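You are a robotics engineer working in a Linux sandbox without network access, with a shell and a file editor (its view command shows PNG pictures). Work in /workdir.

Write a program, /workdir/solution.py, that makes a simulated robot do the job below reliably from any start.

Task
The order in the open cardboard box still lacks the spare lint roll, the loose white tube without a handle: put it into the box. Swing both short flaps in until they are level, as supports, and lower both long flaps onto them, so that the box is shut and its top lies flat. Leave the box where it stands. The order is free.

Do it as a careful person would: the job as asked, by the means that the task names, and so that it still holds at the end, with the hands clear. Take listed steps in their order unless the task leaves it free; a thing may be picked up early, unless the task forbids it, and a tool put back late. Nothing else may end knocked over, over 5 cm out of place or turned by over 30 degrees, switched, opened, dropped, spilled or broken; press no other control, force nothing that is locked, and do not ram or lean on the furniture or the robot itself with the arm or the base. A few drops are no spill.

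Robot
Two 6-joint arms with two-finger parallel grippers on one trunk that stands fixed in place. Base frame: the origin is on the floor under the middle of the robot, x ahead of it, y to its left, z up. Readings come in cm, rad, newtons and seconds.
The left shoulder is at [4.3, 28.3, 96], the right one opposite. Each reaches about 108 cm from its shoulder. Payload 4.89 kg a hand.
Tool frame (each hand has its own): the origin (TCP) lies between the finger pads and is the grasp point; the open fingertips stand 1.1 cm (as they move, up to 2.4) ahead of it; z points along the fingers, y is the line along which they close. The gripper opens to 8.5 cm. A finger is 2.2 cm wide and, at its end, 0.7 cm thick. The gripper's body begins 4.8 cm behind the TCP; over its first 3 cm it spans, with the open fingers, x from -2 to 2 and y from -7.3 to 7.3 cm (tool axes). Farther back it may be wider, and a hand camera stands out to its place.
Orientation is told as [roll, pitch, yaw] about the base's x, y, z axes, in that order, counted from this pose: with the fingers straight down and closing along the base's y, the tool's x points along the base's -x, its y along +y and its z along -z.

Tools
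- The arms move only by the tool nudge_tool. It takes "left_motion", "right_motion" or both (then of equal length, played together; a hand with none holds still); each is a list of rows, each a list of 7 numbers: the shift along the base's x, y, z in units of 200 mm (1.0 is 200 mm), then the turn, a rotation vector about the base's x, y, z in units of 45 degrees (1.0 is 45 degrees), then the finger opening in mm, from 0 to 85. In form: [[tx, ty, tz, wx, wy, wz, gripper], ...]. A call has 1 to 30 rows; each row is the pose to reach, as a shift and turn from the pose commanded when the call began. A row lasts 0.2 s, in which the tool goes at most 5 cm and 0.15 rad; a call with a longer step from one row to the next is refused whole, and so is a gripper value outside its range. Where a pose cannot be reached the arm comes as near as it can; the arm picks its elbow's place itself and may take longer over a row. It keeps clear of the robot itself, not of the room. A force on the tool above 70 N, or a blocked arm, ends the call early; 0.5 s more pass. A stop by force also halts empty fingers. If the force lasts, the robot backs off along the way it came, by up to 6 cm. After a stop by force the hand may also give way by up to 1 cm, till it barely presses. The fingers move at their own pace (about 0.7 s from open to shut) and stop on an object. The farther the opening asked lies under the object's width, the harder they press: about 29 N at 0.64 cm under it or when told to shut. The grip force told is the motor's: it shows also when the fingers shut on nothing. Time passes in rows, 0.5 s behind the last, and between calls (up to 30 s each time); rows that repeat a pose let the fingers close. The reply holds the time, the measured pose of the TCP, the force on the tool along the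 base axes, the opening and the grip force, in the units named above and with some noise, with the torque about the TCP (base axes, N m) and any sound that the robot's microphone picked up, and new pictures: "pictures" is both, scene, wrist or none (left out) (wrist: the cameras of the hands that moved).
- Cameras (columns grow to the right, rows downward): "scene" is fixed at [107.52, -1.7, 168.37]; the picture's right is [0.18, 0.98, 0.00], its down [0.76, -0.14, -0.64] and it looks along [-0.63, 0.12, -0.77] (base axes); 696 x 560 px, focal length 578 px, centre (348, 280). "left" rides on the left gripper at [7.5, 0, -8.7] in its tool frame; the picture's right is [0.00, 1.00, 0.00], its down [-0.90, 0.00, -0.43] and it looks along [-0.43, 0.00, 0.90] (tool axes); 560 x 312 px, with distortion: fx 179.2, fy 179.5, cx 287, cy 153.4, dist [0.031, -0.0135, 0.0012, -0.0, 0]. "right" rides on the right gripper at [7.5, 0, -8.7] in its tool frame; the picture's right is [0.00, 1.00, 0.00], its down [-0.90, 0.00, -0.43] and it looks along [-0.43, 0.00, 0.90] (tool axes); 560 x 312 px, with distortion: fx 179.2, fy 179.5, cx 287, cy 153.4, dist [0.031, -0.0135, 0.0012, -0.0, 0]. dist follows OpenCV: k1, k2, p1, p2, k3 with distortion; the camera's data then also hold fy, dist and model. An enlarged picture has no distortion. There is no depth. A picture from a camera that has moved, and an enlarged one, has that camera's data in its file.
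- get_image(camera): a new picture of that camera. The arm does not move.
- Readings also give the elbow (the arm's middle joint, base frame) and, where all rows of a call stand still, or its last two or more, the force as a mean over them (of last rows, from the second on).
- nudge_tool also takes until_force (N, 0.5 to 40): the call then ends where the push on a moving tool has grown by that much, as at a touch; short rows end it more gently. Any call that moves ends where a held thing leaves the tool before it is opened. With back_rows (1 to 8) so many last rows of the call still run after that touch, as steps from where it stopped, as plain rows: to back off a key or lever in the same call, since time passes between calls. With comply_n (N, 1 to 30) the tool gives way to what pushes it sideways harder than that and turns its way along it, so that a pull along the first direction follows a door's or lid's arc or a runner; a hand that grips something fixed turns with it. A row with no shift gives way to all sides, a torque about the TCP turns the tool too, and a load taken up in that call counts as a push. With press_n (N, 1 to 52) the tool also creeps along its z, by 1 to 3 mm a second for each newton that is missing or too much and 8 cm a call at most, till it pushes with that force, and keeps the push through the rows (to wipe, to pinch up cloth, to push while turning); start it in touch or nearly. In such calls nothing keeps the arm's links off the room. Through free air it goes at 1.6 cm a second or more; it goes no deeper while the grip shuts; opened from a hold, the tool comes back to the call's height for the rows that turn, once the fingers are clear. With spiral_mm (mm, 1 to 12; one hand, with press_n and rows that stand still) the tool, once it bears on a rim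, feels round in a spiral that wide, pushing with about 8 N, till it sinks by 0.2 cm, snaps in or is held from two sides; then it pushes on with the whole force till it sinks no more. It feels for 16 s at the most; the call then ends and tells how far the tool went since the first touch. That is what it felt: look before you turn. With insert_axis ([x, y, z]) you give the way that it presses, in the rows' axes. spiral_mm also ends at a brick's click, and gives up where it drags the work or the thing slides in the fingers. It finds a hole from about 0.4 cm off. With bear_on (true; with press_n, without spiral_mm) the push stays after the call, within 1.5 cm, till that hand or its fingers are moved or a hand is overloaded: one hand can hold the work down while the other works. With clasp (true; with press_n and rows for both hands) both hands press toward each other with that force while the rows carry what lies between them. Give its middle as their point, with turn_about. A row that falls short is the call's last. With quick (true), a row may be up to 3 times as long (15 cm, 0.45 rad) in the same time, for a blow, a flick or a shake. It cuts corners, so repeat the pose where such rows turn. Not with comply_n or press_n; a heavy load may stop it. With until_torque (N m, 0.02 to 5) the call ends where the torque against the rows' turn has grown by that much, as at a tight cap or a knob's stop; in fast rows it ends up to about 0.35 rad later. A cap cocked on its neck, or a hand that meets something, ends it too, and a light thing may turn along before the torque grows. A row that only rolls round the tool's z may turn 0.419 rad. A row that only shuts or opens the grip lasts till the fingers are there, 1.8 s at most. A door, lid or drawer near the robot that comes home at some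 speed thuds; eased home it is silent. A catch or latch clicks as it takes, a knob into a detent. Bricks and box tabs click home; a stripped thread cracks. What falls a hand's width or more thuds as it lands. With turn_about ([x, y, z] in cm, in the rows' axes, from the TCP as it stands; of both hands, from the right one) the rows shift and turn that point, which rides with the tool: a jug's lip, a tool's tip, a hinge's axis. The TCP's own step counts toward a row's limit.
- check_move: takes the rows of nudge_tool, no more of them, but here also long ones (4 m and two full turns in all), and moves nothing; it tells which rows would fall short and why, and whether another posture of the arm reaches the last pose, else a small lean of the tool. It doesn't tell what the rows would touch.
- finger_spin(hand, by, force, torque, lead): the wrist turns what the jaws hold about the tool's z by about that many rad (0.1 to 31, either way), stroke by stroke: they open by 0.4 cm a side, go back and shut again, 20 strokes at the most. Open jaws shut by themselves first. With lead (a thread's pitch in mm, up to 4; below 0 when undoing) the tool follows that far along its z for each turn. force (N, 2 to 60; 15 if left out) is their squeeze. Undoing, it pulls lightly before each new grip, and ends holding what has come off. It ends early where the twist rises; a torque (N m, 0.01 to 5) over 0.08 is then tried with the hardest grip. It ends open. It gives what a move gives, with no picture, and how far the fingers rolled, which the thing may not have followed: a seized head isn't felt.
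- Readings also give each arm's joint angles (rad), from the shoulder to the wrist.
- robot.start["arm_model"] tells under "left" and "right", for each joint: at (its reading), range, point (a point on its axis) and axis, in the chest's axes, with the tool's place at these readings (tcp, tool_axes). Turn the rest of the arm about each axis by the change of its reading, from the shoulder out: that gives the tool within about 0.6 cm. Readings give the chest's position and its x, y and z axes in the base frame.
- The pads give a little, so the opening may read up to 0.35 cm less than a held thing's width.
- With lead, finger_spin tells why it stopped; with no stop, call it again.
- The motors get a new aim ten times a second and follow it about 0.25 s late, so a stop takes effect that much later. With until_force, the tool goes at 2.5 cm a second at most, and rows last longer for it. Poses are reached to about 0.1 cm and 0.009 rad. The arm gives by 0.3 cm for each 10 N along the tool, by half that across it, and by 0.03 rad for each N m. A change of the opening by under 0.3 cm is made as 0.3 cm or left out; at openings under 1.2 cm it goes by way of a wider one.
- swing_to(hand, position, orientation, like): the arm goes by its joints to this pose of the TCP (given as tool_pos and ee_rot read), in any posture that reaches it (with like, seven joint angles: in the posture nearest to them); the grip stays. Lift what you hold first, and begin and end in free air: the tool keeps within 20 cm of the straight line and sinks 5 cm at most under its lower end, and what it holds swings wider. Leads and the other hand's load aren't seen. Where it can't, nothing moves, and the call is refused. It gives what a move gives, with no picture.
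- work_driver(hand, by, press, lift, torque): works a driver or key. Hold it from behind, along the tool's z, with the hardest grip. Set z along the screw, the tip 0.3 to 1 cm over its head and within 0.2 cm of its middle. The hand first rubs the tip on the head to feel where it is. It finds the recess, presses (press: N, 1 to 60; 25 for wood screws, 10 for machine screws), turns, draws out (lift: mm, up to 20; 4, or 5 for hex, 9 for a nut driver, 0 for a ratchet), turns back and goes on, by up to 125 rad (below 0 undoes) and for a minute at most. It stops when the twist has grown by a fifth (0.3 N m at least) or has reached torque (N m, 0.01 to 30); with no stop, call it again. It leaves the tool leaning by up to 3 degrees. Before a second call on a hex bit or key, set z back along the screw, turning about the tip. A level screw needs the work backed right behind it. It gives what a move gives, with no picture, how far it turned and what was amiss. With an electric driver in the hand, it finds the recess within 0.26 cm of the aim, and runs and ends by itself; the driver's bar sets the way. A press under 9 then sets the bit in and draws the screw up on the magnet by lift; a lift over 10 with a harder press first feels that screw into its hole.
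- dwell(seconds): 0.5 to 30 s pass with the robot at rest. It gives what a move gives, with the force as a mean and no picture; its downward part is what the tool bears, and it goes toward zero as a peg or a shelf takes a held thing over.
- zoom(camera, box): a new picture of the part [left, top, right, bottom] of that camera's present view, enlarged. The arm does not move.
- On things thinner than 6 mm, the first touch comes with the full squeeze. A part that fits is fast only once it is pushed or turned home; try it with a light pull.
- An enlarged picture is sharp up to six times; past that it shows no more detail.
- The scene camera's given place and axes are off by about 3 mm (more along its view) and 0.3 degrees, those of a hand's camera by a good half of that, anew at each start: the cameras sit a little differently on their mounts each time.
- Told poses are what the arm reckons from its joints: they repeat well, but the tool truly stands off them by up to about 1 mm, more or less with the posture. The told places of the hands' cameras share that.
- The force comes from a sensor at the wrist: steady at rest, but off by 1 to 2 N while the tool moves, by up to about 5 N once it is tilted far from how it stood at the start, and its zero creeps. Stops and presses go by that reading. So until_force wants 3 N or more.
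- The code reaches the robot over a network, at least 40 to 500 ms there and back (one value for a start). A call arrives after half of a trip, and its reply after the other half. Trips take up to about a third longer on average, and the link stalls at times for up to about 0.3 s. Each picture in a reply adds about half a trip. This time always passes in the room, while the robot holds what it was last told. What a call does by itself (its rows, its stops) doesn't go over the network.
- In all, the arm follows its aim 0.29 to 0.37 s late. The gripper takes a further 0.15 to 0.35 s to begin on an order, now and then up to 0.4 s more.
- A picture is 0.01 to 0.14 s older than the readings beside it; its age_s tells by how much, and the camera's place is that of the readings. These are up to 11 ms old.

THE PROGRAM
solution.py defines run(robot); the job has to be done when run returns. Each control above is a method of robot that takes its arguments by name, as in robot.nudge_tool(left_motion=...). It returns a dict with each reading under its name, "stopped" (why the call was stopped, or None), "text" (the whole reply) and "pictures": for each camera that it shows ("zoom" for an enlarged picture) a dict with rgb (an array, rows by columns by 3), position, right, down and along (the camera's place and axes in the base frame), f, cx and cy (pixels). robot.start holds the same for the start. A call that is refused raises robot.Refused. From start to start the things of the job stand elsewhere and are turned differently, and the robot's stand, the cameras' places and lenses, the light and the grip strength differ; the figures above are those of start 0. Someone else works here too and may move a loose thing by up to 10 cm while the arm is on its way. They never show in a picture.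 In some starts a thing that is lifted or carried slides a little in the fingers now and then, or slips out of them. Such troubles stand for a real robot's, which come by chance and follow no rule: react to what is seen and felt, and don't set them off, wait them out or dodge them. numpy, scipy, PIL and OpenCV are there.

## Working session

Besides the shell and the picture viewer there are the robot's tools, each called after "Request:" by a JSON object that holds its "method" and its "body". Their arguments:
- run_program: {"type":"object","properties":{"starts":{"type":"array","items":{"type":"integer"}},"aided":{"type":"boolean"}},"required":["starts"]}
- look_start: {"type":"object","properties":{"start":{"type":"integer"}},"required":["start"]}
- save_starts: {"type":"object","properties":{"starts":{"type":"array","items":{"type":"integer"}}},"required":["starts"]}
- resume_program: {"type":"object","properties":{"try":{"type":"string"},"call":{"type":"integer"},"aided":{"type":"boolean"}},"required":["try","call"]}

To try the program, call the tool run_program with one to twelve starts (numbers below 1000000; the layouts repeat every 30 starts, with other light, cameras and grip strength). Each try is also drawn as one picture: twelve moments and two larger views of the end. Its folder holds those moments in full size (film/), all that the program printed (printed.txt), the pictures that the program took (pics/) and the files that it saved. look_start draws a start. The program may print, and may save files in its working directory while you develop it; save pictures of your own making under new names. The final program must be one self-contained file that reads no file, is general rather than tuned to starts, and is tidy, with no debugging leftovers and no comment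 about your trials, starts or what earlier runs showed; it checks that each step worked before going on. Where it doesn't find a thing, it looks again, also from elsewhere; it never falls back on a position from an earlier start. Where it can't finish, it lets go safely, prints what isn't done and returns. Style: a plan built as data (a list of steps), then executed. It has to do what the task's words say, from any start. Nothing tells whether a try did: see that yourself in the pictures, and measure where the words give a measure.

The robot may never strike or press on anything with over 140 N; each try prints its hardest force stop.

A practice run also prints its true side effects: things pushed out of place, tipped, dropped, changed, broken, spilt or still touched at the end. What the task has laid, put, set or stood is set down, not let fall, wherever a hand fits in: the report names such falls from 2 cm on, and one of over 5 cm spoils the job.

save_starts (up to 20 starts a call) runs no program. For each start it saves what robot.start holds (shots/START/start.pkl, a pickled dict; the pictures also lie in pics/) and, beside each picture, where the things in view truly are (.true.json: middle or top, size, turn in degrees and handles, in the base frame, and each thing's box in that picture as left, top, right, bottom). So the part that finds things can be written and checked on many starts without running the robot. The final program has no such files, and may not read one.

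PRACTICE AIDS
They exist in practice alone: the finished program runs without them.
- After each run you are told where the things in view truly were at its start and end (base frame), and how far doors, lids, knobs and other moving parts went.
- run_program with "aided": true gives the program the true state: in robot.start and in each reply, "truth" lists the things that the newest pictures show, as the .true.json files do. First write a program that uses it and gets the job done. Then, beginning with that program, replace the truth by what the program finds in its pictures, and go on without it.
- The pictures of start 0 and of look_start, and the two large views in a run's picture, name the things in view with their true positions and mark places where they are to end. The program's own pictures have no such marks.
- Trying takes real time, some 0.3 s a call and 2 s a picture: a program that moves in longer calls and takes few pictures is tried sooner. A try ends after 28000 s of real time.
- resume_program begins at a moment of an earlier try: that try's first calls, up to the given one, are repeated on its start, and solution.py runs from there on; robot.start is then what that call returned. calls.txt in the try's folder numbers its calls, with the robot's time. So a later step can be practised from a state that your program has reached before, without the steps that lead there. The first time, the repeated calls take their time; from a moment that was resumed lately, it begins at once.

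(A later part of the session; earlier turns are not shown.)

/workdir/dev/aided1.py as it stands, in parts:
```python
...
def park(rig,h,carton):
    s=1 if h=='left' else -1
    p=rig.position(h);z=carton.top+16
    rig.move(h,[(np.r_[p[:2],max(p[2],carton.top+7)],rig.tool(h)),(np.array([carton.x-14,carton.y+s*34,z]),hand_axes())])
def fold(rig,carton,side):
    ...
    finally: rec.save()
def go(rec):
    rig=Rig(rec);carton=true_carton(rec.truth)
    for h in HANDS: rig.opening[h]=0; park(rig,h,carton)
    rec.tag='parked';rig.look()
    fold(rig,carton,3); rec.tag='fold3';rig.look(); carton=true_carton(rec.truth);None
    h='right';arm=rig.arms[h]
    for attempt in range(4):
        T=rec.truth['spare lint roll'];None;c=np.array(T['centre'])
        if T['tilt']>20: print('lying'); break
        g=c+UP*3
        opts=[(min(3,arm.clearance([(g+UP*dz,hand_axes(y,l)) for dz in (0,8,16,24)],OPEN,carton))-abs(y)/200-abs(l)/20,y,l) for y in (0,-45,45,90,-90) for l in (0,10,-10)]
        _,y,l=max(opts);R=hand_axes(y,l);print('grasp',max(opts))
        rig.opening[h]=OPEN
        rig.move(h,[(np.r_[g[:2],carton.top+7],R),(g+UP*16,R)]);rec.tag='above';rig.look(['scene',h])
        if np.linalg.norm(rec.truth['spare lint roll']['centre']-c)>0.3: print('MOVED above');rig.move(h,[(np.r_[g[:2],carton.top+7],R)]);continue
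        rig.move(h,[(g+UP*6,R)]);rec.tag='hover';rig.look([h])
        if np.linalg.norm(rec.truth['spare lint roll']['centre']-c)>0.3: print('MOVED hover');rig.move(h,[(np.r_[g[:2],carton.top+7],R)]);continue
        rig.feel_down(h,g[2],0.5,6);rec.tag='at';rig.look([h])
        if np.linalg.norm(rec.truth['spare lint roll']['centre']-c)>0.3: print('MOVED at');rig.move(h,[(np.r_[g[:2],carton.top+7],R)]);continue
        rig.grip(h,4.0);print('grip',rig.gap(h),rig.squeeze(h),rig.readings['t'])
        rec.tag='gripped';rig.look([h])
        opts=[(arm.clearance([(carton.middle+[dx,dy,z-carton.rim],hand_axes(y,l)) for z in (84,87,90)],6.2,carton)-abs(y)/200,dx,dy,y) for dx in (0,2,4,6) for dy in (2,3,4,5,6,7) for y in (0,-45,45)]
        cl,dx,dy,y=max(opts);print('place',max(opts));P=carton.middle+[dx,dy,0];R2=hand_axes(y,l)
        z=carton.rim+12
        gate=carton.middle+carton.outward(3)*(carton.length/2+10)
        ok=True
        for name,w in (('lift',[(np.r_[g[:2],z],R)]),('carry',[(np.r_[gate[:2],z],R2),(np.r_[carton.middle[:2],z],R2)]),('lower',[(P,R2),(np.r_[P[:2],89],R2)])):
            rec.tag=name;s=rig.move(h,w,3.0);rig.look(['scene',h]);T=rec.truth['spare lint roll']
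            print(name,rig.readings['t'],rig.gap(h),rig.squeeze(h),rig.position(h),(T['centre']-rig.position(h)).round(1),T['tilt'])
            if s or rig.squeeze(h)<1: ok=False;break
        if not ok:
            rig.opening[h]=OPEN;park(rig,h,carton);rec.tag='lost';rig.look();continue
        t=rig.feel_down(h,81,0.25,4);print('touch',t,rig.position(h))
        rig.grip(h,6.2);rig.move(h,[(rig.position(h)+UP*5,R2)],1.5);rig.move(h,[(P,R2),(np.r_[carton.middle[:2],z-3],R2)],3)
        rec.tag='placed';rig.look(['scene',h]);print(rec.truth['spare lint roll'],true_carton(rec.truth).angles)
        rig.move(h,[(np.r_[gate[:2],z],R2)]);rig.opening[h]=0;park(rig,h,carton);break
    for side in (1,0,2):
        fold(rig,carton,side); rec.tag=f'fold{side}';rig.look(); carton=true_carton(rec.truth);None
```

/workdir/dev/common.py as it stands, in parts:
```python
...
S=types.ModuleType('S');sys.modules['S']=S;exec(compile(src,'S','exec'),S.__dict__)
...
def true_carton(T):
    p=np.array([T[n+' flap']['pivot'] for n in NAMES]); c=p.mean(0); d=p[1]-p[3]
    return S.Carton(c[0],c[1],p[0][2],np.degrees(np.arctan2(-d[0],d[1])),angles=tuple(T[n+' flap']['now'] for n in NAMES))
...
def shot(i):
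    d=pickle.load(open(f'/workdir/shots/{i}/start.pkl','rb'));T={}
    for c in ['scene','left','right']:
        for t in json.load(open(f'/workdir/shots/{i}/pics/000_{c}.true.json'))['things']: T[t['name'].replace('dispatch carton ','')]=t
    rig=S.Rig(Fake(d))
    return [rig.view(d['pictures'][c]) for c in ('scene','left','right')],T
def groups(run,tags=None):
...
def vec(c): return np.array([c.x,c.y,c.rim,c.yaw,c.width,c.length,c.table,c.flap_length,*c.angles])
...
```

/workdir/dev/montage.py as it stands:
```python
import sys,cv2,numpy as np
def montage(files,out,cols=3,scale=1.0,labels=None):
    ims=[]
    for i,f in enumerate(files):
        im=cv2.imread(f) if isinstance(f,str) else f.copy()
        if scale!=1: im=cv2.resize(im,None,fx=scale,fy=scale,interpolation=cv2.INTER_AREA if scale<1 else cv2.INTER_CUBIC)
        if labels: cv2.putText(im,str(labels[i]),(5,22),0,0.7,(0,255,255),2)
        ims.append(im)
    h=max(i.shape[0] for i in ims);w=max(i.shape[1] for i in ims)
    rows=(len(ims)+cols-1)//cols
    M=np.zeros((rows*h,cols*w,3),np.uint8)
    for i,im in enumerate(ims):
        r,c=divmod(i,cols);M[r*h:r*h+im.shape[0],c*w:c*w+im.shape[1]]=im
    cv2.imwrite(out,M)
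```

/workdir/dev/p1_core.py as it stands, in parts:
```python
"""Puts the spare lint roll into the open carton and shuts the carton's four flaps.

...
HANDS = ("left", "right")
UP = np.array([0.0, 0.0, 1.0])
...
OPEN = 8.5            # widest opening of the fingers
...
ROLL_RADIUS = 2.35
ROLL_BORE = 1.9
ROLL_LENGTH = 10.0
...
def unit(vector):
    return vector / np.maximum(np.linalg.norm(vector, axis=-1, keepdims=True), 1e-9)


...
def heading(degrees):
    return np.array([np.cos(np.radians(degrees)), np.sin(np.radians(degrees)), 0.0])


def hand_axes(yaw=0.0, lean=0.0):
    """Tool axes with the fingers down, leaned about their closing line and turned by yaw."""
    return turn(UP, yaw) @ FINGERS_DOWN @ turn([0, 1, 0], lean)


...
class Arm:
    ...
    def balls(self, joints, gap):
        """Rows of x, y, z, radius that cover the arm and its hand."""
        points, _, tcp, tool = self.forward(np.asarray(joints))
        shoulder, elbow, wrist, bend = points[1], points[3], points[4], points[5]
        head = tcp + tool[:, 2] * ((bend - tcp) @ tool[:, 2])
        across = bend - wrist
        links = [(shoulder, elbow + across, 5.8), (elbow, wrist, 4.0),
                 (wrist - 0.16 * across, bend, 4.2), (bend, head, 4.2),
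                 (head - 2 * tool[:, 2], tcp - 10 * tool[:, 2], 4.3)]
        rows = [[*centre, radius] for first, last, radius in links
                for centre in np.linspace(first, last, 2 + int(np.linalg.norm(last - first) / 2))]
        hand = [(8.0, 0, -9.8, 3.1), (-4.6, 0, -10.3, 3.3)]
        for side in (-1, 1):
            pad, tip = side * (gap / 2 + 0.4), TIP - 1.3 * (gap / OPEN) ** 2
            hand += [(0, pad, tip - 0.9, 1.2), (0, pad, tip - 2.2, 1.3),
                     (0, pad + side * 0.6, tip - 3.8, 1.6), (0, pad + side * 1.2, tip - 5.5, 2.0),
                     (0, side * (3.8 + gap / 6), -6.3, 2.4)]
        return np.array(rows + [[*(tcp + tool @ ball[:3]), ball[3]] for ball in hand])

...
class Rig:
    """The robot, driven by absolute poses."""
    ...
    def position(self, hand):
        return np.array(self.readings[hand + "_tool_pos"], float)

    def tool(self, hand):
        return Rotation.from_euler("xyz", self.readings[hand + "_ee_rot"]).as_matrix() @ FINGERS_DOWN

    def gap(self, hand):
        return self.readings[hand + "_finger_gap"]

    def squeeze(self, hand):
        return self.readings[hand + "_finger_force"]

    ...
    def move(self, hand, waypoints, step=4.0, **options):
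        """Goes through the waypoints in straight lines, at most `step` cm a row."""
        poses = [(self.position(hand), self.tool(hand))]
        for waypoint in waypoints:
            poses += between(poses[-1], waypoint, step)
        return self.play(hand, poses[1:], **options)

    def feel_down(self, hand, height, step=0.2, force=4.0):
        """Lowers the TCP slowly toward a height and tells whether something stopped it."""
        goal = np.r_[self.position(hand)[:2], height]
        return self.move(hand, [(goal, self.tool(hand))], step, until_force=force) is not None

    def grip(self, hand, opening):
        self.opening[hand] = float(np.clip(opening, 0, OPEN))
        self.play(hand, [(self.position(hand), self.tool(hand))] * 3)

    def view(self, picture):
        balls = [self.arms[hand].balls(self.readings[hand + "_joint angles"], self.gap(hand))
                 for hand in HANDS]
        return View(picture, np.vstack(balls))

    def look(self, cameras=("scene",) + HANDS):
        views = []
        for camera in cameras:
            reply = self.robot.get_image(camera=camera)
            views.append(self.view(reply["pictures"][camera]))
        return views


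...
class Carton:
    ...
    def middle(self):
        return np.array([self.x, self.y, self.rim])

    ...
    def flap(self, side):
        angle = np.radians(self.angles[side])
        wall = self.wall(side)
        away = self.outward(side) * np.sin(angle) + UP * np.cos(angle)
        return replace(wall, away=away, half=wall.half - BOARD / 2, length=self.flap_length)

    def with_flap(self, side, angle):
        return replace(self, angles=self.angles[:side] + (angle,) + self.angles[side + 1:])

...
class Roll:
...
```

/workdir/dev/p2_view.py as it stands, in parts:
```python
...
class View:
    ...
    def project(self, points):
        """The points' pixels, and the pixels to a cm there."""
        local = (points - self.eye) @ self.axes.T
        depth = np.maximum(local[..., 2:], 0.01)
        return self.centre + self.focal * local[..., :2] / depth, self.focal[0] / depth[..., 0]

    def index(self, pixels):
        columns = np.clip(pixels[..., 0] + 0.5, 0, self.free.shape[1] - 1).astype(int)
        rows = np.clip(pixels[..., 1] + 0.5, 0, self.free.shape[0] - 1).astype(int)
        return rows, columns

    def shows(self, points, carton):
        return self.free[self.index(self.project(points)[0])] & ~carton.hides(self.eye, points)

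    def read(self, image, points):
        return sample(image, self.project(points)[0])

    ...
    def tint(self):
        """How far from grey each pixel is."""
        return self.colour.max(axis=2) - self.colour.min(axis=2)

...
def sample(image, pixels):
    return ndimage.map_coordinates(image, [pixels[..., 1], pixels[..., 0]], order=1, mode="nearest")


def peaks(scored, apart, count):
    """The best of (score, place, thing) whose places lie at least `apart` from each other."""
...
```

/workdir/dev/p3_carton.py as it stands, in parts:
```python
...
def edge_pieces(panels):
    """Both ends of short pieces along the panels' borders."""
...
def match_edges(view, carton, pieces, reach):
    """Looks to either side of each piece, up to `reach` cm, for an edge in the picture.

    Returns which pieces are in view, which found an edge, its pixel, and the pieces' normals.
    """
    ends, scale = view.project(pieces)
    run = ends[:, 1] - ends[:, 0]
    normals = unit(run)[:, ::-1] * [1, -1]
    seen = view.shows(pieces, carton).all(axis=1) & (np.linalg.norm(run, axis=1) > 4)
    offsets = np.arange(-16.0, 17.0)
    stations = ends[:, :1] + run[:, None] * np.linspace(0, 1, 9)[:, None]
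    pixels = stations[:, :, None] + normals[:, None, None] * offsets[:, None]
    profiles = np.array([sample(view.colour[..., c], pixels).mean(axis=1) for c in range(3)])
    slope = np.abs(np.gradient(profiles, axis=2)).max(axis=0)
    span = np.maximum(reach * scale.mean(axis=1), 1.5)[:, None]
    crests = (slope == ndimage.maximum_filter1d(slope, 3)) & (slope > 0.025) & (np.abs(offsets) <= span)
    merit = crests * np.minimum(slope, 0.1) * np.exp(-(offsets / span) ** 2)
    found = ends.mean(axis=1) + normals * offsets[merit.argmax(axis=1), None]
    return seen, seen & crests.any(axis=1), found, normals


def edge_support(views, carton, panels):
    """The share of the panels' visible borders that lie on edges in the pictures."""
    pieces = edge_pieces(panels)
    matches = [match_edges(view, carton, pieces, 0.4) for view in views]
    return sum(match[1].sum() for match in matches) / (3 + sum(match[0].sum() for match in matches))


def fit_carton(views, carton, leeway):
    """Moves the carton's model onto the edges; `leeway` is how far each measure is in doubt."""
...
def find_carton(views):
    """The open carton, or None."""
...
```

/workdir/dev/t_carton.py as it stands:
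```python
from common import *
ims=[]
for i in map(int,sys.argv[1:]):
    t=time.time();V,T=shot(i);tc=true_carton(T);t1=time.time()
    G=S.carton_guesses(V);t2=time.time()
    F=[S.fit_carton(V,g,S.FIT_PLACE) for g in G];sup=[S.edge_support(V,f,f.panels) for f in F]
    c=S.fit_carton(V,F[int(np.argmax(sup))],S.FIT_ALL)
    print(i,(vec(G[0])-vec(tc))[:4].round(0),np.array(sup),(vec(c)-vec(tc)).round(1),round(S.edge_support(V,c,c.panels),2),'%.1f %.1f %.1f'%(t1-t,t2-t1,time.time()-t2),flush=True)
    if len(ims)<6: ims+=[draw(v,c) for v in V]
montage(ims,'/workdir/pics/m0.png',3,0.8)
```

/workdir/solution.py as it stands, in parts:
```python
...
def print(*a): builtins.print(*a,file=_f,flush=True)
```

View /workdir/pics/m0.png

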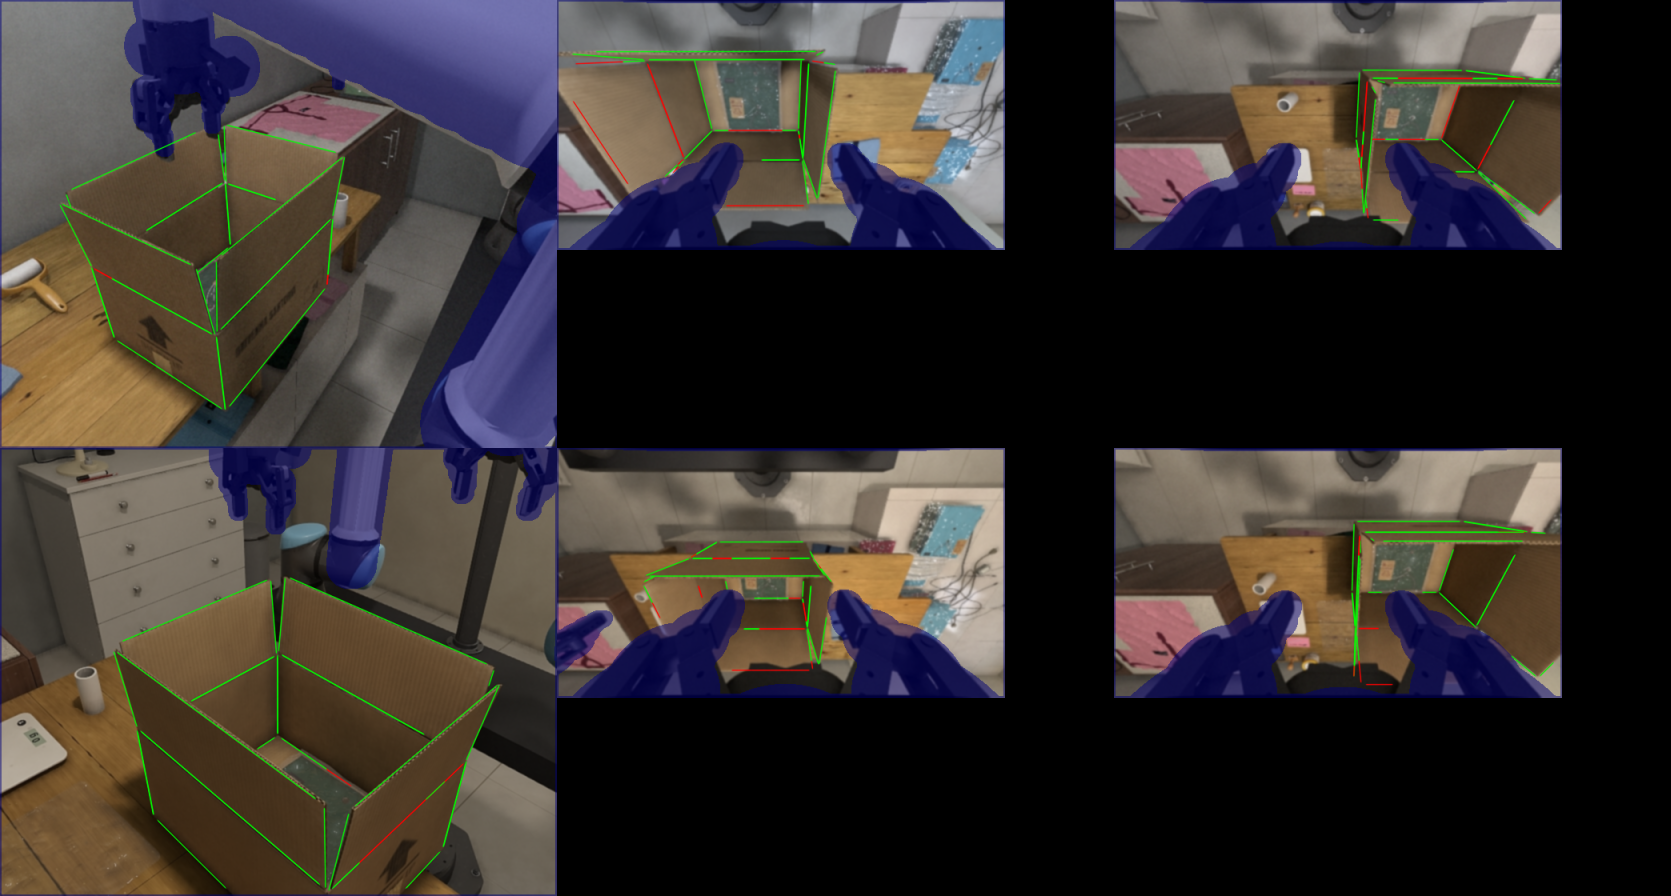

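```bash
cd /workdir; sed -i 's/hand = \[(8.0, 0, -9.8, 3.1), (-4.6, 0, -10.3, 3.3)\]/hand = [(8.0, 0, -9.8, 3.1), (-4.6, 0, -10.3, 3.3), (0, 0, -7.8, 3.6)]/' dev/p1_core.py
cat > dev/t_carton2.py <<'E'
from common import *
for run in sorted(glob.glob('/workdir/runs/005*')):
    G={t:(V,T) for t,V,T,st in groups(run,['start','parked','fold3','fold1','fold0','fold2'])}
    V,T=G['start'];tc=true_carton(T)
    c=S.find_carton(list(V.values()))
    W=[G[t][0][h] for t in('start','parked') for h in('left','right')]
    c2=S.fit_carton(W,c,S.FIT_ALL)
    c3=S.fit_carton([V['scene']],c2,np.array([1,1,1]+[.002]*9))
    print(run[-8:],(vec(c)-vec(tc))[:4].round(1),(vec(c2)-vec(tc)).round(1),round(S.edge_support(W,c2,c2.panels),2),'scene',c3.middle-c2.middle)
    c=c2;out=[]
    for side in (3,1,0,2):
        V=G[f'fold{side}'][0];V['scene'].eye-=c3.middle-c2.middle
        prev=G[{3:'parked',1:'fold3',0:'fold1',2:'fold0'}[side]][0]
        if side==3: prev['scene'].eye-=c3.middle-c2.middle
        for VV in (prev,V):
            A=np.arange(-90,61,2.);s=[]
            for a in A:
                k=c.with_flap(side,a);P=S.edge_pieces([k.flap(side)])[:18];w=np.repeat([1,2,1],6)
                M=[S.match_edges(v,k,P,.4) for v in VV.values()]
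                s.append(sum(m[1]@w for m in M)/(3+sum(m[0]@w for m in M)))
            s=np.array(s);b=s.argmax();out.append('%d:%.2f/%.2f'%(A[b],s[b],s[abs(A-A[b])>10].max()))
        c=c.with_flap(side,-90.)
    print('      ',out,flush=True)
E
(python3 dev/t_carton.py 3 5 6 7 8 9 10 11 12 14 15 16 17 18 19 | cut -c1-52 > /tmp/a.txt &  python3 dev/t_carton2.py; wait; cat /tmp/a.txt)
```

```text
5_start1 [ 0.3  0.4  0.2 -0.6] [ 0.2  0.1  0.1 -0.2  0.   0.1  0.1 -0.2 -0.7  0.8  1.4  2. ] 0.82 scene [-0.02  0.76  0.06]
       ['6:0.93/0.52', '-88:0.63/0.54', '8:0.83/0.35', '-90:0.54/0.38', '4:0.92/0.46', '-90:0.53/0.43', '6:0.91/0.52', '-90:0.64/0.49']
_start11 [ 0.1 -0.2 -0.2 -0.1] [-0.1 -0.1  0.4 -0.2 -0.2  0.1  0.4 -0.2  0.2 -0.5  0.8  0.9] 0.84 scene [ 0.57 -0.81  0.1 ]
       ['6:0.93/0.49', '-88:0.65/0.47', '8:0.92/0.45', '-88:0.50/0.41', '4:0.94/0.46', '-90:0.60/0.39', '6:0.85/0.41', '-90:0.56/0.46']
5_start2 [-0.3 -0.1  0.2  0. ] [-0.3 -0.2  0.4 -0.  -0.4 -0.1  0.4 -0.4  0.4 -0.1  1.   0.5] 0.81 scene [0.27 0.28 0.09]
       ['6:0.87/0.49', '-88:0.64/0.57', '8:0.93/0.47', '-88:0.72/0.49', '4:0.92/0.41', '-90:0.71/0.44', '6:0.89/0.55', '-90:0.72/0.62']
5_start3 [ 0.1  0.1  0.1 -0.1] [-0.1 -0.3  0.5  0.  -0.5  0.1  0.4 -0.1 -1.2 -0.3  1.   0.5] 0.72 scene [ 0.31  0.36 -0.39]
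       ['6:0.80/0.38', '-90:0.68/0.47', '8:0.79/0.49', '-88:0.78/0.45', '4:0.80/0.48', '-90:0.74/0.58', '8:0.89/0.63', '-90:0.81/0.43']
5_start5 [-0.2  0.  -0.  -0. ] [-0.1 -0.2  0.4  0.1 -0.   0.1  0.4 -0.4 -0.2  1.3  0.9  0. ] 0.83 scene [0.14 0.43 0.09]
       ['6:0.87/0.48', '-88:0.65/0.38', '8:0.93/0.49', '-84:0.69/0.67', '4:0.90/0.60', '-90:0.58/0.57', '6:0.88/0.51', '-90:0.77/0.52']
5_start6 [-0.   0.3  0.2  0. ] [-0.2 -0.   0.3  0.1  0.1  0.1  0.5 -0.3 -1.   1.  -0.6  0.8] 0.81 scene [0.48 0.02 0.28]
       ['6:0.89/0.59', '-88:0.69/0.55', '8:0.77/0.49', '-88:0.60/0.47', '4:0.92/0.46', '-90:0.64/0.58', '6:0.87/0.47', '-90:0.80/0.48']
5_start7 [ 0.3 -0.1  0.  -0.2] [ 0.1 -0.   0.3 -0.2  0.1  0.3  0.1 -0.2 -0.6  0.4  0.9  0.9] 0.84 scene [ 0.17  0.08 -0.48]
       ['6:0.93/0.70', '24:0.63/0.57', '8:0.89/0.43', '-86:0.51/0.44', '4:0.91/0.45', '-90:0.62/0.51', '8:0.94/0.51', '-90:0.68/0.52']
5_start9 [-0.2  0.   0.8 -0. ] [-0.2  0.1  0.8  0.1 -0.4 -0.   0.9 -0.4  0.7  0.8  1.1  1. ] 0.78 scene [ 0.11  0.11 -0.44]
       ['4:0.84/0.56', '-86:0.74/0.56', '8:0.90/0.59', '-88:0.58/0.48', '4:0.88/0.48', '-90:0.77/0.65', '6:0.92/0.52', '-90:0.76/0.44']
3 [-1.  1. -1.  0.] [0.79 0.76 0.45 0.56 0.41] [ 0.1
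5 [0. 0. 1. 0.] [0.82 0.41 0.5  0.33 0.38] [-0.2  0.
6 [0. 0. 1. 0.] [0.89 0.44 0.47 0.45 0.5 ] [-0.   0.
7 [-1. -1.  1.  0.] [0.86 0.46 0.53 0.39 0.5 ] [ 0.3
8 [-1.  0. -1.  0.] [0.89 0.45 0.87 0.39 0.5 ] [-0. 
9 [-1. -1.  1.  0.] [0.85 0.61 0.7  0.42 0.38] [-0.2
10 [-1. -1.  1.  0.] [0.84 0.6  0.65 0.54 0.48] [-0.
11 [-1. -1.  1.  0.] [0.83 0.77 0.43 0.44 0.36] [ 0.
12 [-1.  0.  1.  0.] [0.87 0.53 0.43 0.41 0.5 ] [ 0.
14 [ 0.  0. -1.  0.] [0.79 0.41 0.47 0.41 0.43] [ 0.
15 [-1.  0.  1.  0.] [0.77 0.48 0.59 0.46 0.45] [-0.
16 [0. 0. 1. 0.] [0.82 0.55 0.62 0.48 0.49] [-0.  -0
17 [-1.  0.  1.  0.] [0.84 0.6  0.5  0.48 0.46] [-0.
18 [0. 0. 1. 0.] [0.85 0.5  0.6  0.37 0.44] [ 0.4  0
19 [ 0. -1.  1.  0.] [0.82 0.45 0.44 0.34 0.36] [ 0.
```

```bash
cd /workdir; python3 - <<'E'
s=open('dev/p3_carton.py').read()
s=s.replace('''    profiles = np.array([sample(view.colour[..., c], pixels).mean(axis=1) for c in range(3)])
    slope = np.abs(np.gradient(profiles, axis=2)).max(axis=0)
''','''    profiles = np.array([sample(view.colour[..., channel], pixels) for channel in range(3)])
    low, high = np.percentile(np.gradient(profiles, axis=3), [25, 75], axis=2)
    slope = np.maximum(low, -high).max(axis=0)
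''').replace("slope > 0.025","slope > 0.02")
open('dev/p3_carton.py','w').write(s)
E
cat > dev/p4_roll.py <<'E'
# ---------------------------------------------------------------- finding the roll

def roll_likeness(view, carton, centres, axes):
    """How well each pose of a white, hollow tube explains the view, and how much of it is in view."""
    centres, toward = centres[:, None], (view.eye - centres)[:, None]
    axes = axes[:, None] * np.copysign(1, (toward * axes[:, None]).sum(axis=2, keepdims=True))
    level = toward - axes * (toward * axes).sum(axis=2, keepdims=True)
    near = unit(level)
    aside = np.cross(axes, near)
    graze = np.arccos(np.minimum(ROLL_RADIUS / np.linalg.norm(level, axis=2, keepdims=True), 1))

    def surface(angles, radius, height):
        return centres + axes * height + radius * (near * np.cos(angles) + aside * np.sin(angles))

    def contrast(bright, dark):
        seen = view.shows(bright, carton) & view.free[view.index(view.project(dark)[0])]
        step = view.read(view.whiteness, bright) - view.read(view.whiteness, dark)
        grey = np.clip((0.55 - view.read(view.tint, bright)) / 0.25, 0, 1)
        return (np.tanh(step / 0.4) * grey * seen).sum(axis=1) / (seen.sum(axis=1) + 1e-6), seen

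    half, wall = ROLL_LENGTH / 2, (ROLL_RADIUS + ROLL_BORE) / 2
    blur = np.maximum(0.25, 1.3 / view.project(centres)[1])[..., None]
    mouth = np.pi + (np.pi - graze) * np.linspace(-0.9, 0.9, 9)[:, None]
    flanks = graze * np.repeat([-1, 1], 5)[:, None]
    heights = np.tile(np.linspace(-0.8, 0.8, 5) * half, 2)[:, None]
    foot = graze * np.linspace(-0.6, 0.6, 5)[:, None]
    circle = np.linspace(0, 2 * np.pi, 12, endpoint=False)[:, None]
    inside = [surface(mouth, wall, half), surface(flanks, ROLL_RADIUS - blur, heights),
              surface(foot, ROLL_RADIUS - blur, blur - half)]
    outside = [surface(mouth, ROLL_RADIUS + blur, half + blur), surface(flanks, ROLL_RADIUS + blur, heights),
               surface(foot, ROLL_RADIUS + blur, -half - blur)]
    outline, seen = contrast(np.hstack(inside), np.hstack(outside))
    hollow, _ = contrast(surface(circle, wall, half), surface(circle, ROLL_BORE - 1.5 * blur, half))
    facing = (unit(toward - axes * half) * axes).sum(axis=2)[:, 0]
    share = np.clip(facing - 0.3, 0, 0.3)
    return (1 - share) * outline + share * hollow, seen.mean(axis=1)


def roll_scores(views, carton, centres, axes):
    """The likeness over all views, lowered for poses of which little is in view."""
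    likeness, seen = np.swapaxes([roll_likeness(view, carton, centres, axes) for view in views], 0, 1)
    return (likeness * seen).sum(axis=0) / np.maximum(seen.sum(axis=0), 0.8)


def fit_roll(views, carton, roll):
    """The best pose near a guess, and its score."""
    bearing = np.degrees(np.arctan2(roll.axis[1], roll.axis[0]))
    moves = np.array(list(product(*[(0, -1, 1)] * 3, (0,) if roll.upright else (0, -8, 8))))
    best = np.r_[roll.centre, bearing]
    for size in (0.6, 0.6, 0.4, 0.3, 0.2, 0.2, 0.1, 0.1):
        trials = best + size * moves
        axes = np.array([UP if roll.upright else heading(trial[3]) for trial in trials])
        scores = roll_scores(views, carton, trials[:, :3], axes)
        pick = (scores - 0.01 * (trials[:, 2] - roll.centre[2]) ** 2).argmax()
        best = trials[pick]
    return Roll(best[:3], axes[pick]), scores[pick]


def roll_candidates(views, carton, feet):
    """Fitted poses, with their scores, of a roll that stands or lies on one of the points `feet`."""
    fits = []
    for height, axes in ((ROLL_LENGTH / 2, [UP]), (ROLL_RADIUS, [heading(a) for a in range(0, 180, 15)])):
        centres, scored = feet + UP * height, []
        for axis in axes:
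            spine = centres[:, None] + axis * np.linspace(-3.5, 3.5, 3)[:, None]
            spine = spine[grey_share(views, carton, spine) > 0.8]
            ring = spine[:, 1:2] + np.array([heading(a) for a in range(0, 360, 45)]) * 6.5 - UP * height
            chosen = spine[grey_share(views, carton, ring) < 0.8, 1]
            scores = roll_scores(views, carton, chosen, np.tile(axis, (len(chosen), 1)))
            scored += [(scores[i], chosen[i], Roll(chosen[i], axis)) for i in np.flatnonzero(scores > 0.15)]
        fits += [fit_roll(views, carton, guess) for guess in peaks(scored, 4.0, 3)]
    return fits


def grey_share(views, carton, points):
    """For each row of points, the share of those in view that look white or grey."""
    seen = np.array([view.shows(points, carton) for view in views])
    grey = np.array([view.tint[view.index(view.project(points)[0])] < 0.45 for view in views])
    return (seen & grey).sum(axis=(0, 2)) / np.maximum(seen.sum(axis=(0, 2)), 1)


def patch(middle, half_x, half_y, cell=1.0):
    """Level points around a middle."""
    steps = product(np.arange(-half_x, half_x + 0.1, cell), np.arange(-half_y, half_y + 0.1, cell), [0])
    return middle + np.array(list(steps))


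E
cat >> dev/common.py <<'E'
def drawroll(v,r,im,col=(0,255,0)):
    a=r.axis;u=S.unit(np.cross(a,[.3,.4,.8]));w=np.cross(a,u);t=np.linspace(0,6.3,24)[:,None]
    P=np.vstack([r.centre+a*h+2.35*(u*np.cos(t)+w*np.sin(t)) for h in(-5,5)])
    px=v.project(P)[0]
    if abs(px).max()<3000: cv2.polylines(im,[cv2.convexHull(np.int32(px*16))],True,col,1,cv2.LINE_AA,4)
    return im
def rep(F,c):
    F=sorted(F,key=lambda f:-f[1])
    good=[f for f in F if np.linalg.norm(f[0].centre-c)<2.0]; bad=[f for f in F if np.linalg.norm(f[0].centre-c)>=2.0]
    f=lambda x,o:'%s %.2f %s'%('U' if x[0].upright else 'L',x[1],(x[0].centre-o).round(1))
    return ('ok  ' if good and good[0] is F[0] else 'BAD ')+(f(good[0],c) if good else '-')+' | '+(f(bad[0],0) if bad else '-')
E
cat > dev/t_roll.py <<'E'
from common import *
if sys.argv[1]=='shots':
  for i in range(20):
    V,T=shot(i);tc=true_carton(T);c=np.array(T['spare lint roll']['centre']);t=time.time()
    F=S.roll_candidates(V,tc,S.patch(np.array([62,0,74.]),30,80))
    print(i,rep(F,c),'%.1f'%(time.time()-t),[(v.read(v.tint,c+np.outer([-3.5,0,3.5],S.UP))).round(2) for v in (V[0],V[2])],flush=True)
else:
  for run in sorted(glob.glob('/workdir/runs/00[45]*')):
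    o=[]
    for t,V,T,st in groups(run,['parked','above','hover','placed']):
        tc=true_carton(T);c=np.array(T['spare lint roll']['centre'])
        feet=S.patch(np.array([62,0,74.]),30,80) if t=='parked' else S.patch(c-[0.3,0.3,5],14,14,.7)
        o.append(t[0]+' '+rep(S.roll_candidates([v for k,v in V.items() if k!='scene'],tc,feet),c))
    print(run[-7:],' ;; '.join(x if i==0 else x[:x.index('|')+8] for i,x in enumerate(o)),flush=True)
E
(python3 dev/t_roll.py shots > /tmp/a.txt &  python3 dev/t_roll.py runs; python3 dev/t_carton2.py | grep -v start; wait; cat /tmp/a.txt)
```

```text
_start0 p ok  U 0.95 [-0.1 -0.1 -0.1] | L 0.72 [81.6 67.  75.2] ;; a ok  U 0.96 [-0.1 -0.  -0. ] | L 0.51 ;; h ok  U 0.95 [-0.2 -0.1  0.1] | L 0.51 ;; p BAD - | L 0.48
_start4 p ok  U 0.98 [ 0.   0.1 -0.2] | L 0.67 [85.5 61.2 76.6] ;; a ok  U 0.99 [-0.  -0.  -0.1] | L 0.43 ;; h ok  U 0.99 [-0.  -0.  -0.1] | L 0.43 ;; p BAD - | L 0.51
_start1 p ok  U 0.89 [ 0.1 -0.1 -0.3] | L 0.70 [86.4 66.7 75.8] ;; a ok  U 0.97 [ 0.1 -0.2 -0.4] | L 0.56 ;; h ok  U 0.97 [-0.  -0.2 -0.1] | L 0.62 ;; p BAD - | L 0.45
start11 p BAD U 0.61 [-0.3  0.1  0.3] | L 0.61 [ 77.2 -33.8  76.1] ;; a ok  U 0.85 [ 0.  -0.   0.6] | L 0.51 ;; h ok  U 0.65 [-0.2  0.2  0.1] | L 0.44 ;; p BAD - | L 0.48
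_start2 p ok  U 0.84 [ 0.  -0.  -0.4] | L 0.76 [81.1 60.9 76.2] ;; a ok  U 0.91 [ 0.2  0.2 -0.7] | L 0.51 ;; h ok  U 0.91 [ 0.3  0.1 -0.6] | L 0.52 ;; p BAD - | L 0.48
_start3 p ok  U 0.90 [-0.1 -0.5 -0.6] | L 0.76 [80.8 71.2 76.4] ;; a ok  U 0.98 [-0.3 -0.1 -0.1] | L 0.34 ;; h ok  U 0.98 [-0.3 -0.1 -0.1] | L 0.38 ;; a ok  U 0.98 [-0.3 -0.1 -0.2] | L 0.49 ;; h ok  U 0.98 [-0.4 -0.1  0. ] | L 0.42 ;; p BAD - | L 0.57
_start5 p ok  U 0.87 [-0.  -0.4 -0.4] | L 0.75 [85.9 66.3 75.8] ;; a ok  U 0.97 [-0.1 -0.   0. ] | L 0.62 ;; h ok  U 0.98 [-0.1 -0.   0. ] | L 0.57 ;; p BAD - | L 0.44
_start6 p ok  U 0.91 [-0.2  0.2 -0.3] | L 0.74 [86.6 66.6 75.4] ;; a ok  U 0.97 [-0.1  0.1 -0.3] | L 0.44 ;; h ok  U 0.98 [-0.1  0.1 -0.2] | L 0.42 ;; p BAD - | L 0.46
_start7 p ok  U 0.88 [ 0.4 -0.4 -0.4] | L 0.69 [81.1 61.7 75.6] ;; a ok  U 0.97 [-0.1 -0.2  0.2] | L 0.52 ;; h ok  U 0.91 [ 0.1 -0.2 -0.2] | L 0.49 ;; p BAD - | L 0.40
_start9 p ok  U 0.98 [-0.1  0.4 -0.1] | L 0.74 [81.3 71.6 76. ] ;; a ok  U 0.98 [-0.1  0.3  0.1] | L 0.44 ;; h ok  U 0.98 [-0.   0.2  0. ] | L 0.44 ;; p BAD - | L 0.50
       ['6:0.91/0.33', '-88:0.57/0.46', '8:0.81/0.34', '-88:0.48/0.31', '4:0.88/0.38', '-90:0.62/0.40', '8:0.89/0.40', '-90:0.64/0.47']
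       ['6:0.89/0.36', '-88:0.64/0.42', '8:0.89/0.43', '-88:0.48/0.47', '4:0.86/0.35', '-90:0.68/0.40', '8:0.85/0.34', '-90:0.53/0.44']
       ['6:0.84/0.44', '-88:0.64/0.57', '8:0.90/0.36', '-88:0.67/0.38', '4:0.88/0.37', '-90:0.79/0.36', '6:0.91/0.41', '-90:0.68/0.49']
       ['6:0.84/0.32', '-88:0.67/0.45', '8:0.83/0.41', '-88:0.64/0.44', '4:0.78/0.42', '-90:0.74/0.44', '6:0.87/0.52', '-90:0.69/0.46']
       ['4:0.85/0.41', '-86:0.48/0.37', '8:0.88/0.35', '-84:0.71/0.46', '4:0.90/0.49', '-90:0.58/0.45', '8:0.88/0.45', '-90:0.75/0.43']
       ['6:0.86/0.34', '-88:0.72/0.34', '8:0.79/0.33', '-84:0.49/0.40', '4:0.88/0.36', '-90:0.60/0.37', '6:0.85/0.35', '-90:0.83/0.46']
       ['6:0.91/0.46', '-88:0.61/0.47', '8:0.89/0.37', '-88:0.47/0.32', '4:0.86/0.32', '-90:0.61/0.43', '8:0.88/0.44', '-90:0.68/0.48']
       ['4:0.85/0.40', '-86:0.73/0.50', '8:0.90/0.54', '-86:0.47/0.46', '4:0.84/0.30', '-90:0.82/0.61', '8:0.87/0.43', '-90:0.77/0.44']
0 ok  U 0.70 [ 0.2  0.5 -0.7] | L 0.58 [ 84.  -48.   75.8] 2.4 [array([0.18, 0.02, 0.01], dtype=float32), array([0.06, 0.03, 0.03], dtype=float32)]
1 ok  U 0.84 [ 0.1  0.9 -0.1] | L 0.70 [91.1 55.4 76.2] 2.5 [array([0.04, 0.05, 0.12], dtype=float32), array([0.11, 0.1 , 0.08], dtype=float32)]
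2 ok  U 0.81 [-0.4  0.4  0.2] | L 0.56 [ 91.5 -39.5  75.8] 2.1 [array([0.26, 0.22, 0.15], dtype=float32), array([0.23, 0.21, 0.19], dtype=float32)]
3 ok  U 0.78 [-0.2  0.   0. ] | L 0.56 [ 81.1 -32.4  76.7] 2.1 [array([0.13, 0.12, 0.08], dtype=float32), array([0.14, 0.13, 0.1 ], dtype=float32)]
4 ok  U 0.84 [ 0.1  0.  -0.3] | L 0.43 [ 85.6 -79.7  77.5] 2.0 [array([0.31, 0.02, 0.05], dtype=float32), array([0.05, 0.04, 0.06], dtype=float32)]
5 ok  U 0.80 [-0.3  0.2  0.1] | L 0.51 [ 89.  -47.1  76.8] 2.3 [array([0.19, 0.17, 0.09], dtype=float32), array([0.14, 0.11, 0.08], dtype=float32)]
6 ok  U 0.77 [ 0.   0.3 -0.2] | L 0.68 [75.2 19.1 76.8] 2.3 [array([0.3 , 0.25, 0.1 ], dtype=float32), array([0.01, 0.01, 0.02], dtype=float32)]
7 ok  U 0.91 [ 0.4 -0.1  0.3] | L 0.77 [ 81.5 -42.5  77.1] 2.3 [array([0.02, 0.04, 0.03], dtype=float32), array([0.06, 0.05, 0.06], dtype=float32)]
8 ok  U 0.76 [ 0.  -0.1  0.2] | L 0.67 [ 88.  -37.5  75.3] 2.1 [array([0.15, 0.04, 0.03], dtype=float32), array([0.07, 0.06, 0.02], dtype=float32)]
9 ok  U 0.92 [-0.2  0.6  0.4] | L 0.54 [ 86.3 -44.5  75.8] 2.5 [array([0.33, 0.05, 0.08], dtype=float32), array([0.06, 0.07, 0.07], dtype=float32)]
10 ok  U 0.86 [-0.2  0.2  0.3] | L 0.71 [ 84.1 -53.   76.4] 2.0 [array([0.1 , 0.05, 0.05], dtype=float32), array([0.09, 0.06, 0.03], dtype=float32)]
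11 ok  U 0.89 [ 0.3 -0.2 -0.2] | L 0.65 [86.2 59.  75.4] 2.6 [array([0.04, 0.17, 0.13], dtype=float32), array([0.01, 0.01, 0.02], dtype=float32)]
12 ok  U 0.86 [-0.1  0.6  0.4] | L 0.71 [86.  55.1 76.4] 2.2 [array([0.21, 0.02, 0.09], dtype=float32), array([0.12, 0.1 , 0.06], dtype=float32)]
13 ok  U 0.80 [ 0.1 -0.4 -1.3] | L 0.56 [82.6 68.1 77.6] 3.0 [array([0.08, 0.06, 0.06], dtype=float32), array([0.08, 0.05, 0.04], dtype=float32)]
14 ok  U 0.77 [0.5 0.4 0.4] | L 0.69 [91.8 53.9 76. ] 1.9 [array([0.19, 0.08, 0.07], dtype=float32), array([0.11, 0.08, 0.04], dtype=float32)]
15 ok  U 0.86 [-0.5  0.5  0.7] | L 0.60 [ 84.1 -33.4  77. ] 2.0 [array([0.29, 0.24, 0.06], dtype=float32), array([0.06, 0.04, 0.02], dtype=float32)]
16 ok  U 0.91 [-0.2  0.4  0.1] | L 0.57 [ 88.9 -33.7  77. ] 2.0 [array([0.05, 0.02, 0.07], dtype=float32), array([0.03, 0.05, 0.07], dtype=float32)]
17 ok  U 0.76 [-0.5  0.   0.2] | L 0.49 [ 84.  -34.   77.2] 1.9 [array([0.22, 0.17, 0.12], dtype=float32), array([0.12, 0.11, 0.07], dtype=float32)]
18 ok  U 0.82 [ 0.2  0.2 -0.1] | L 0.48 [91.  51.9 76.4] 2.4 [array([0.32, 0.28, 0.02], dtype=float32), array([0.04, 0.03, 0.03], dtype=float32)]
19 ok  U 0.83 [ 0.  -0.2  0.3] | L 0.70 [91.1 49.  76. ] 2.0 [array([0.09, 0.05, 0.03], dtype=float32), array([0.15, 0.12, 0.06], dtype=float32)]
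```

```bash
cd /workdir; python3 - <<'E'
s=open('dev/aided1.py').read()
s=s[:s.index('def go(rec):')]+'''
def go(rec):
    rig=Rig(rec);carton=true_carton(rec.truth)
    for h in HANDS: rig.opening[h]=0; park(rig,h,carton)
    fold(rig,carton,3); carton=carton.with_flap(3,-90.)
    h='right';arm=rig.arms[h]
    rec.tag='x';rig.look([h])
    c=np.array(rec.truth['spare lint roll']['centre']);rng=np.random.default_rng(int(abs(c[0]*c[1]*100)))
    g=c+UP*2.5;R=hand_axes(0,-45);rig.opening[h]=OPEN
    rig.move(h,[(g+UP*25,R),(g+UP*6,R)]);rig.move(h,[(g,R)],1);rig.grip(h,3.8)
    R=hand_axes(0,45);q=np.array([57,carton.y-45,90.])
    rig.move(h,[(g+UP*8,hand_axes(0,-45)),(q,R),(q-UP*11,R)],3);rig.feel_down(h,75.5,.25);rig.grip(h,6.5)
    rig.move(h,[(rig.position(h)+UP*8,R)],2)
    axis=0
    places=[((rng.uniform(54,72),carton.y-rng.uniform(35,58),74),rng.uniform(-80,80)),((carton.x,carton.y-29.5,74),rng.choice([0,80])),((74,-40,74),rng.uniform(60,90)),((84,-12,74),rng.uniform(-80,80)),((carton.x,carton.y-12,95),rng.uniform(-80,80)),((carton.x+5,carton.y+5,76.4),-45),None]
    for pl in places:
        rig.opening[h]=0;rig.move(h,[(np.r_[rig.position(h)[:2],max(rig.position(h)[2],100)],rig.tool(h)),(np.array([carton.x,carton.y-32,107]),hand_axes())]);park(rig,h,carton);rec.tag='parked';rig.look()
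        T=rec.truth['spare lint roll'];print(axis,T);c=np.array(T['centre'])
        R=hand_axes(axis);rig.opening[h]=7
        if pl is None:
            rig.move(h,[(np.array([carton.x,carton.y-32,107]),R),(np.array([carton.x,carton.y,104]),R)]);rec.tag='placed';rig.look([h]);break
        rig.move(h,[(np.array([carton.x,carton.y-32,112]),R),(c+UP*18,R)]);rec.tag='above';rig.look([h])
        c=np.array(rec.truth['spare lint roll']['centre'])
        rig.move(h,[(c+UP*7,R)]);rec.tag='hover';rig.look([h])
        c=np.array(rec.truth['spare lint roll']['centre'])
        rig.move(h,[(c+UP*4,R)]);t=rig.feel_down(h,c[2]+.4,.4,5);rig.grip(h,4.0);print(t,rig.gap(h),rig.squeeze(h))
        p,axis=pl;p=np.array(p,float);R2=hand_axes(axis);z=max(c[2],p[2]+2.4)+7
        if p[0]>80 or c[0]>80: z=102
        s=rig.move(h,[(np.r_[c[:2],z],R),(np.r_[p[:2],z],R2),(p+UP*6,R2)],3)
        if s or rig.squeeze(h)<1:
            rig.grip(h,OPEN);park(rig,h,carton);rec.tag='lost';rig.look();print(rec.truth['spare lint roll']);break
        rig.feel_down(h,p[2]+1.5,.25);rig.grip(h,6.2);rig.move(h,[(rig.position(h)+UP*8,R2)],2)
    print(true_carton(rec.truth).angles)
'''
open('dev/aided2.py','w').write(s)
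E
cat dev/p1_core.py dev/aided2.py > solution.py
```

```text
(no output)
```

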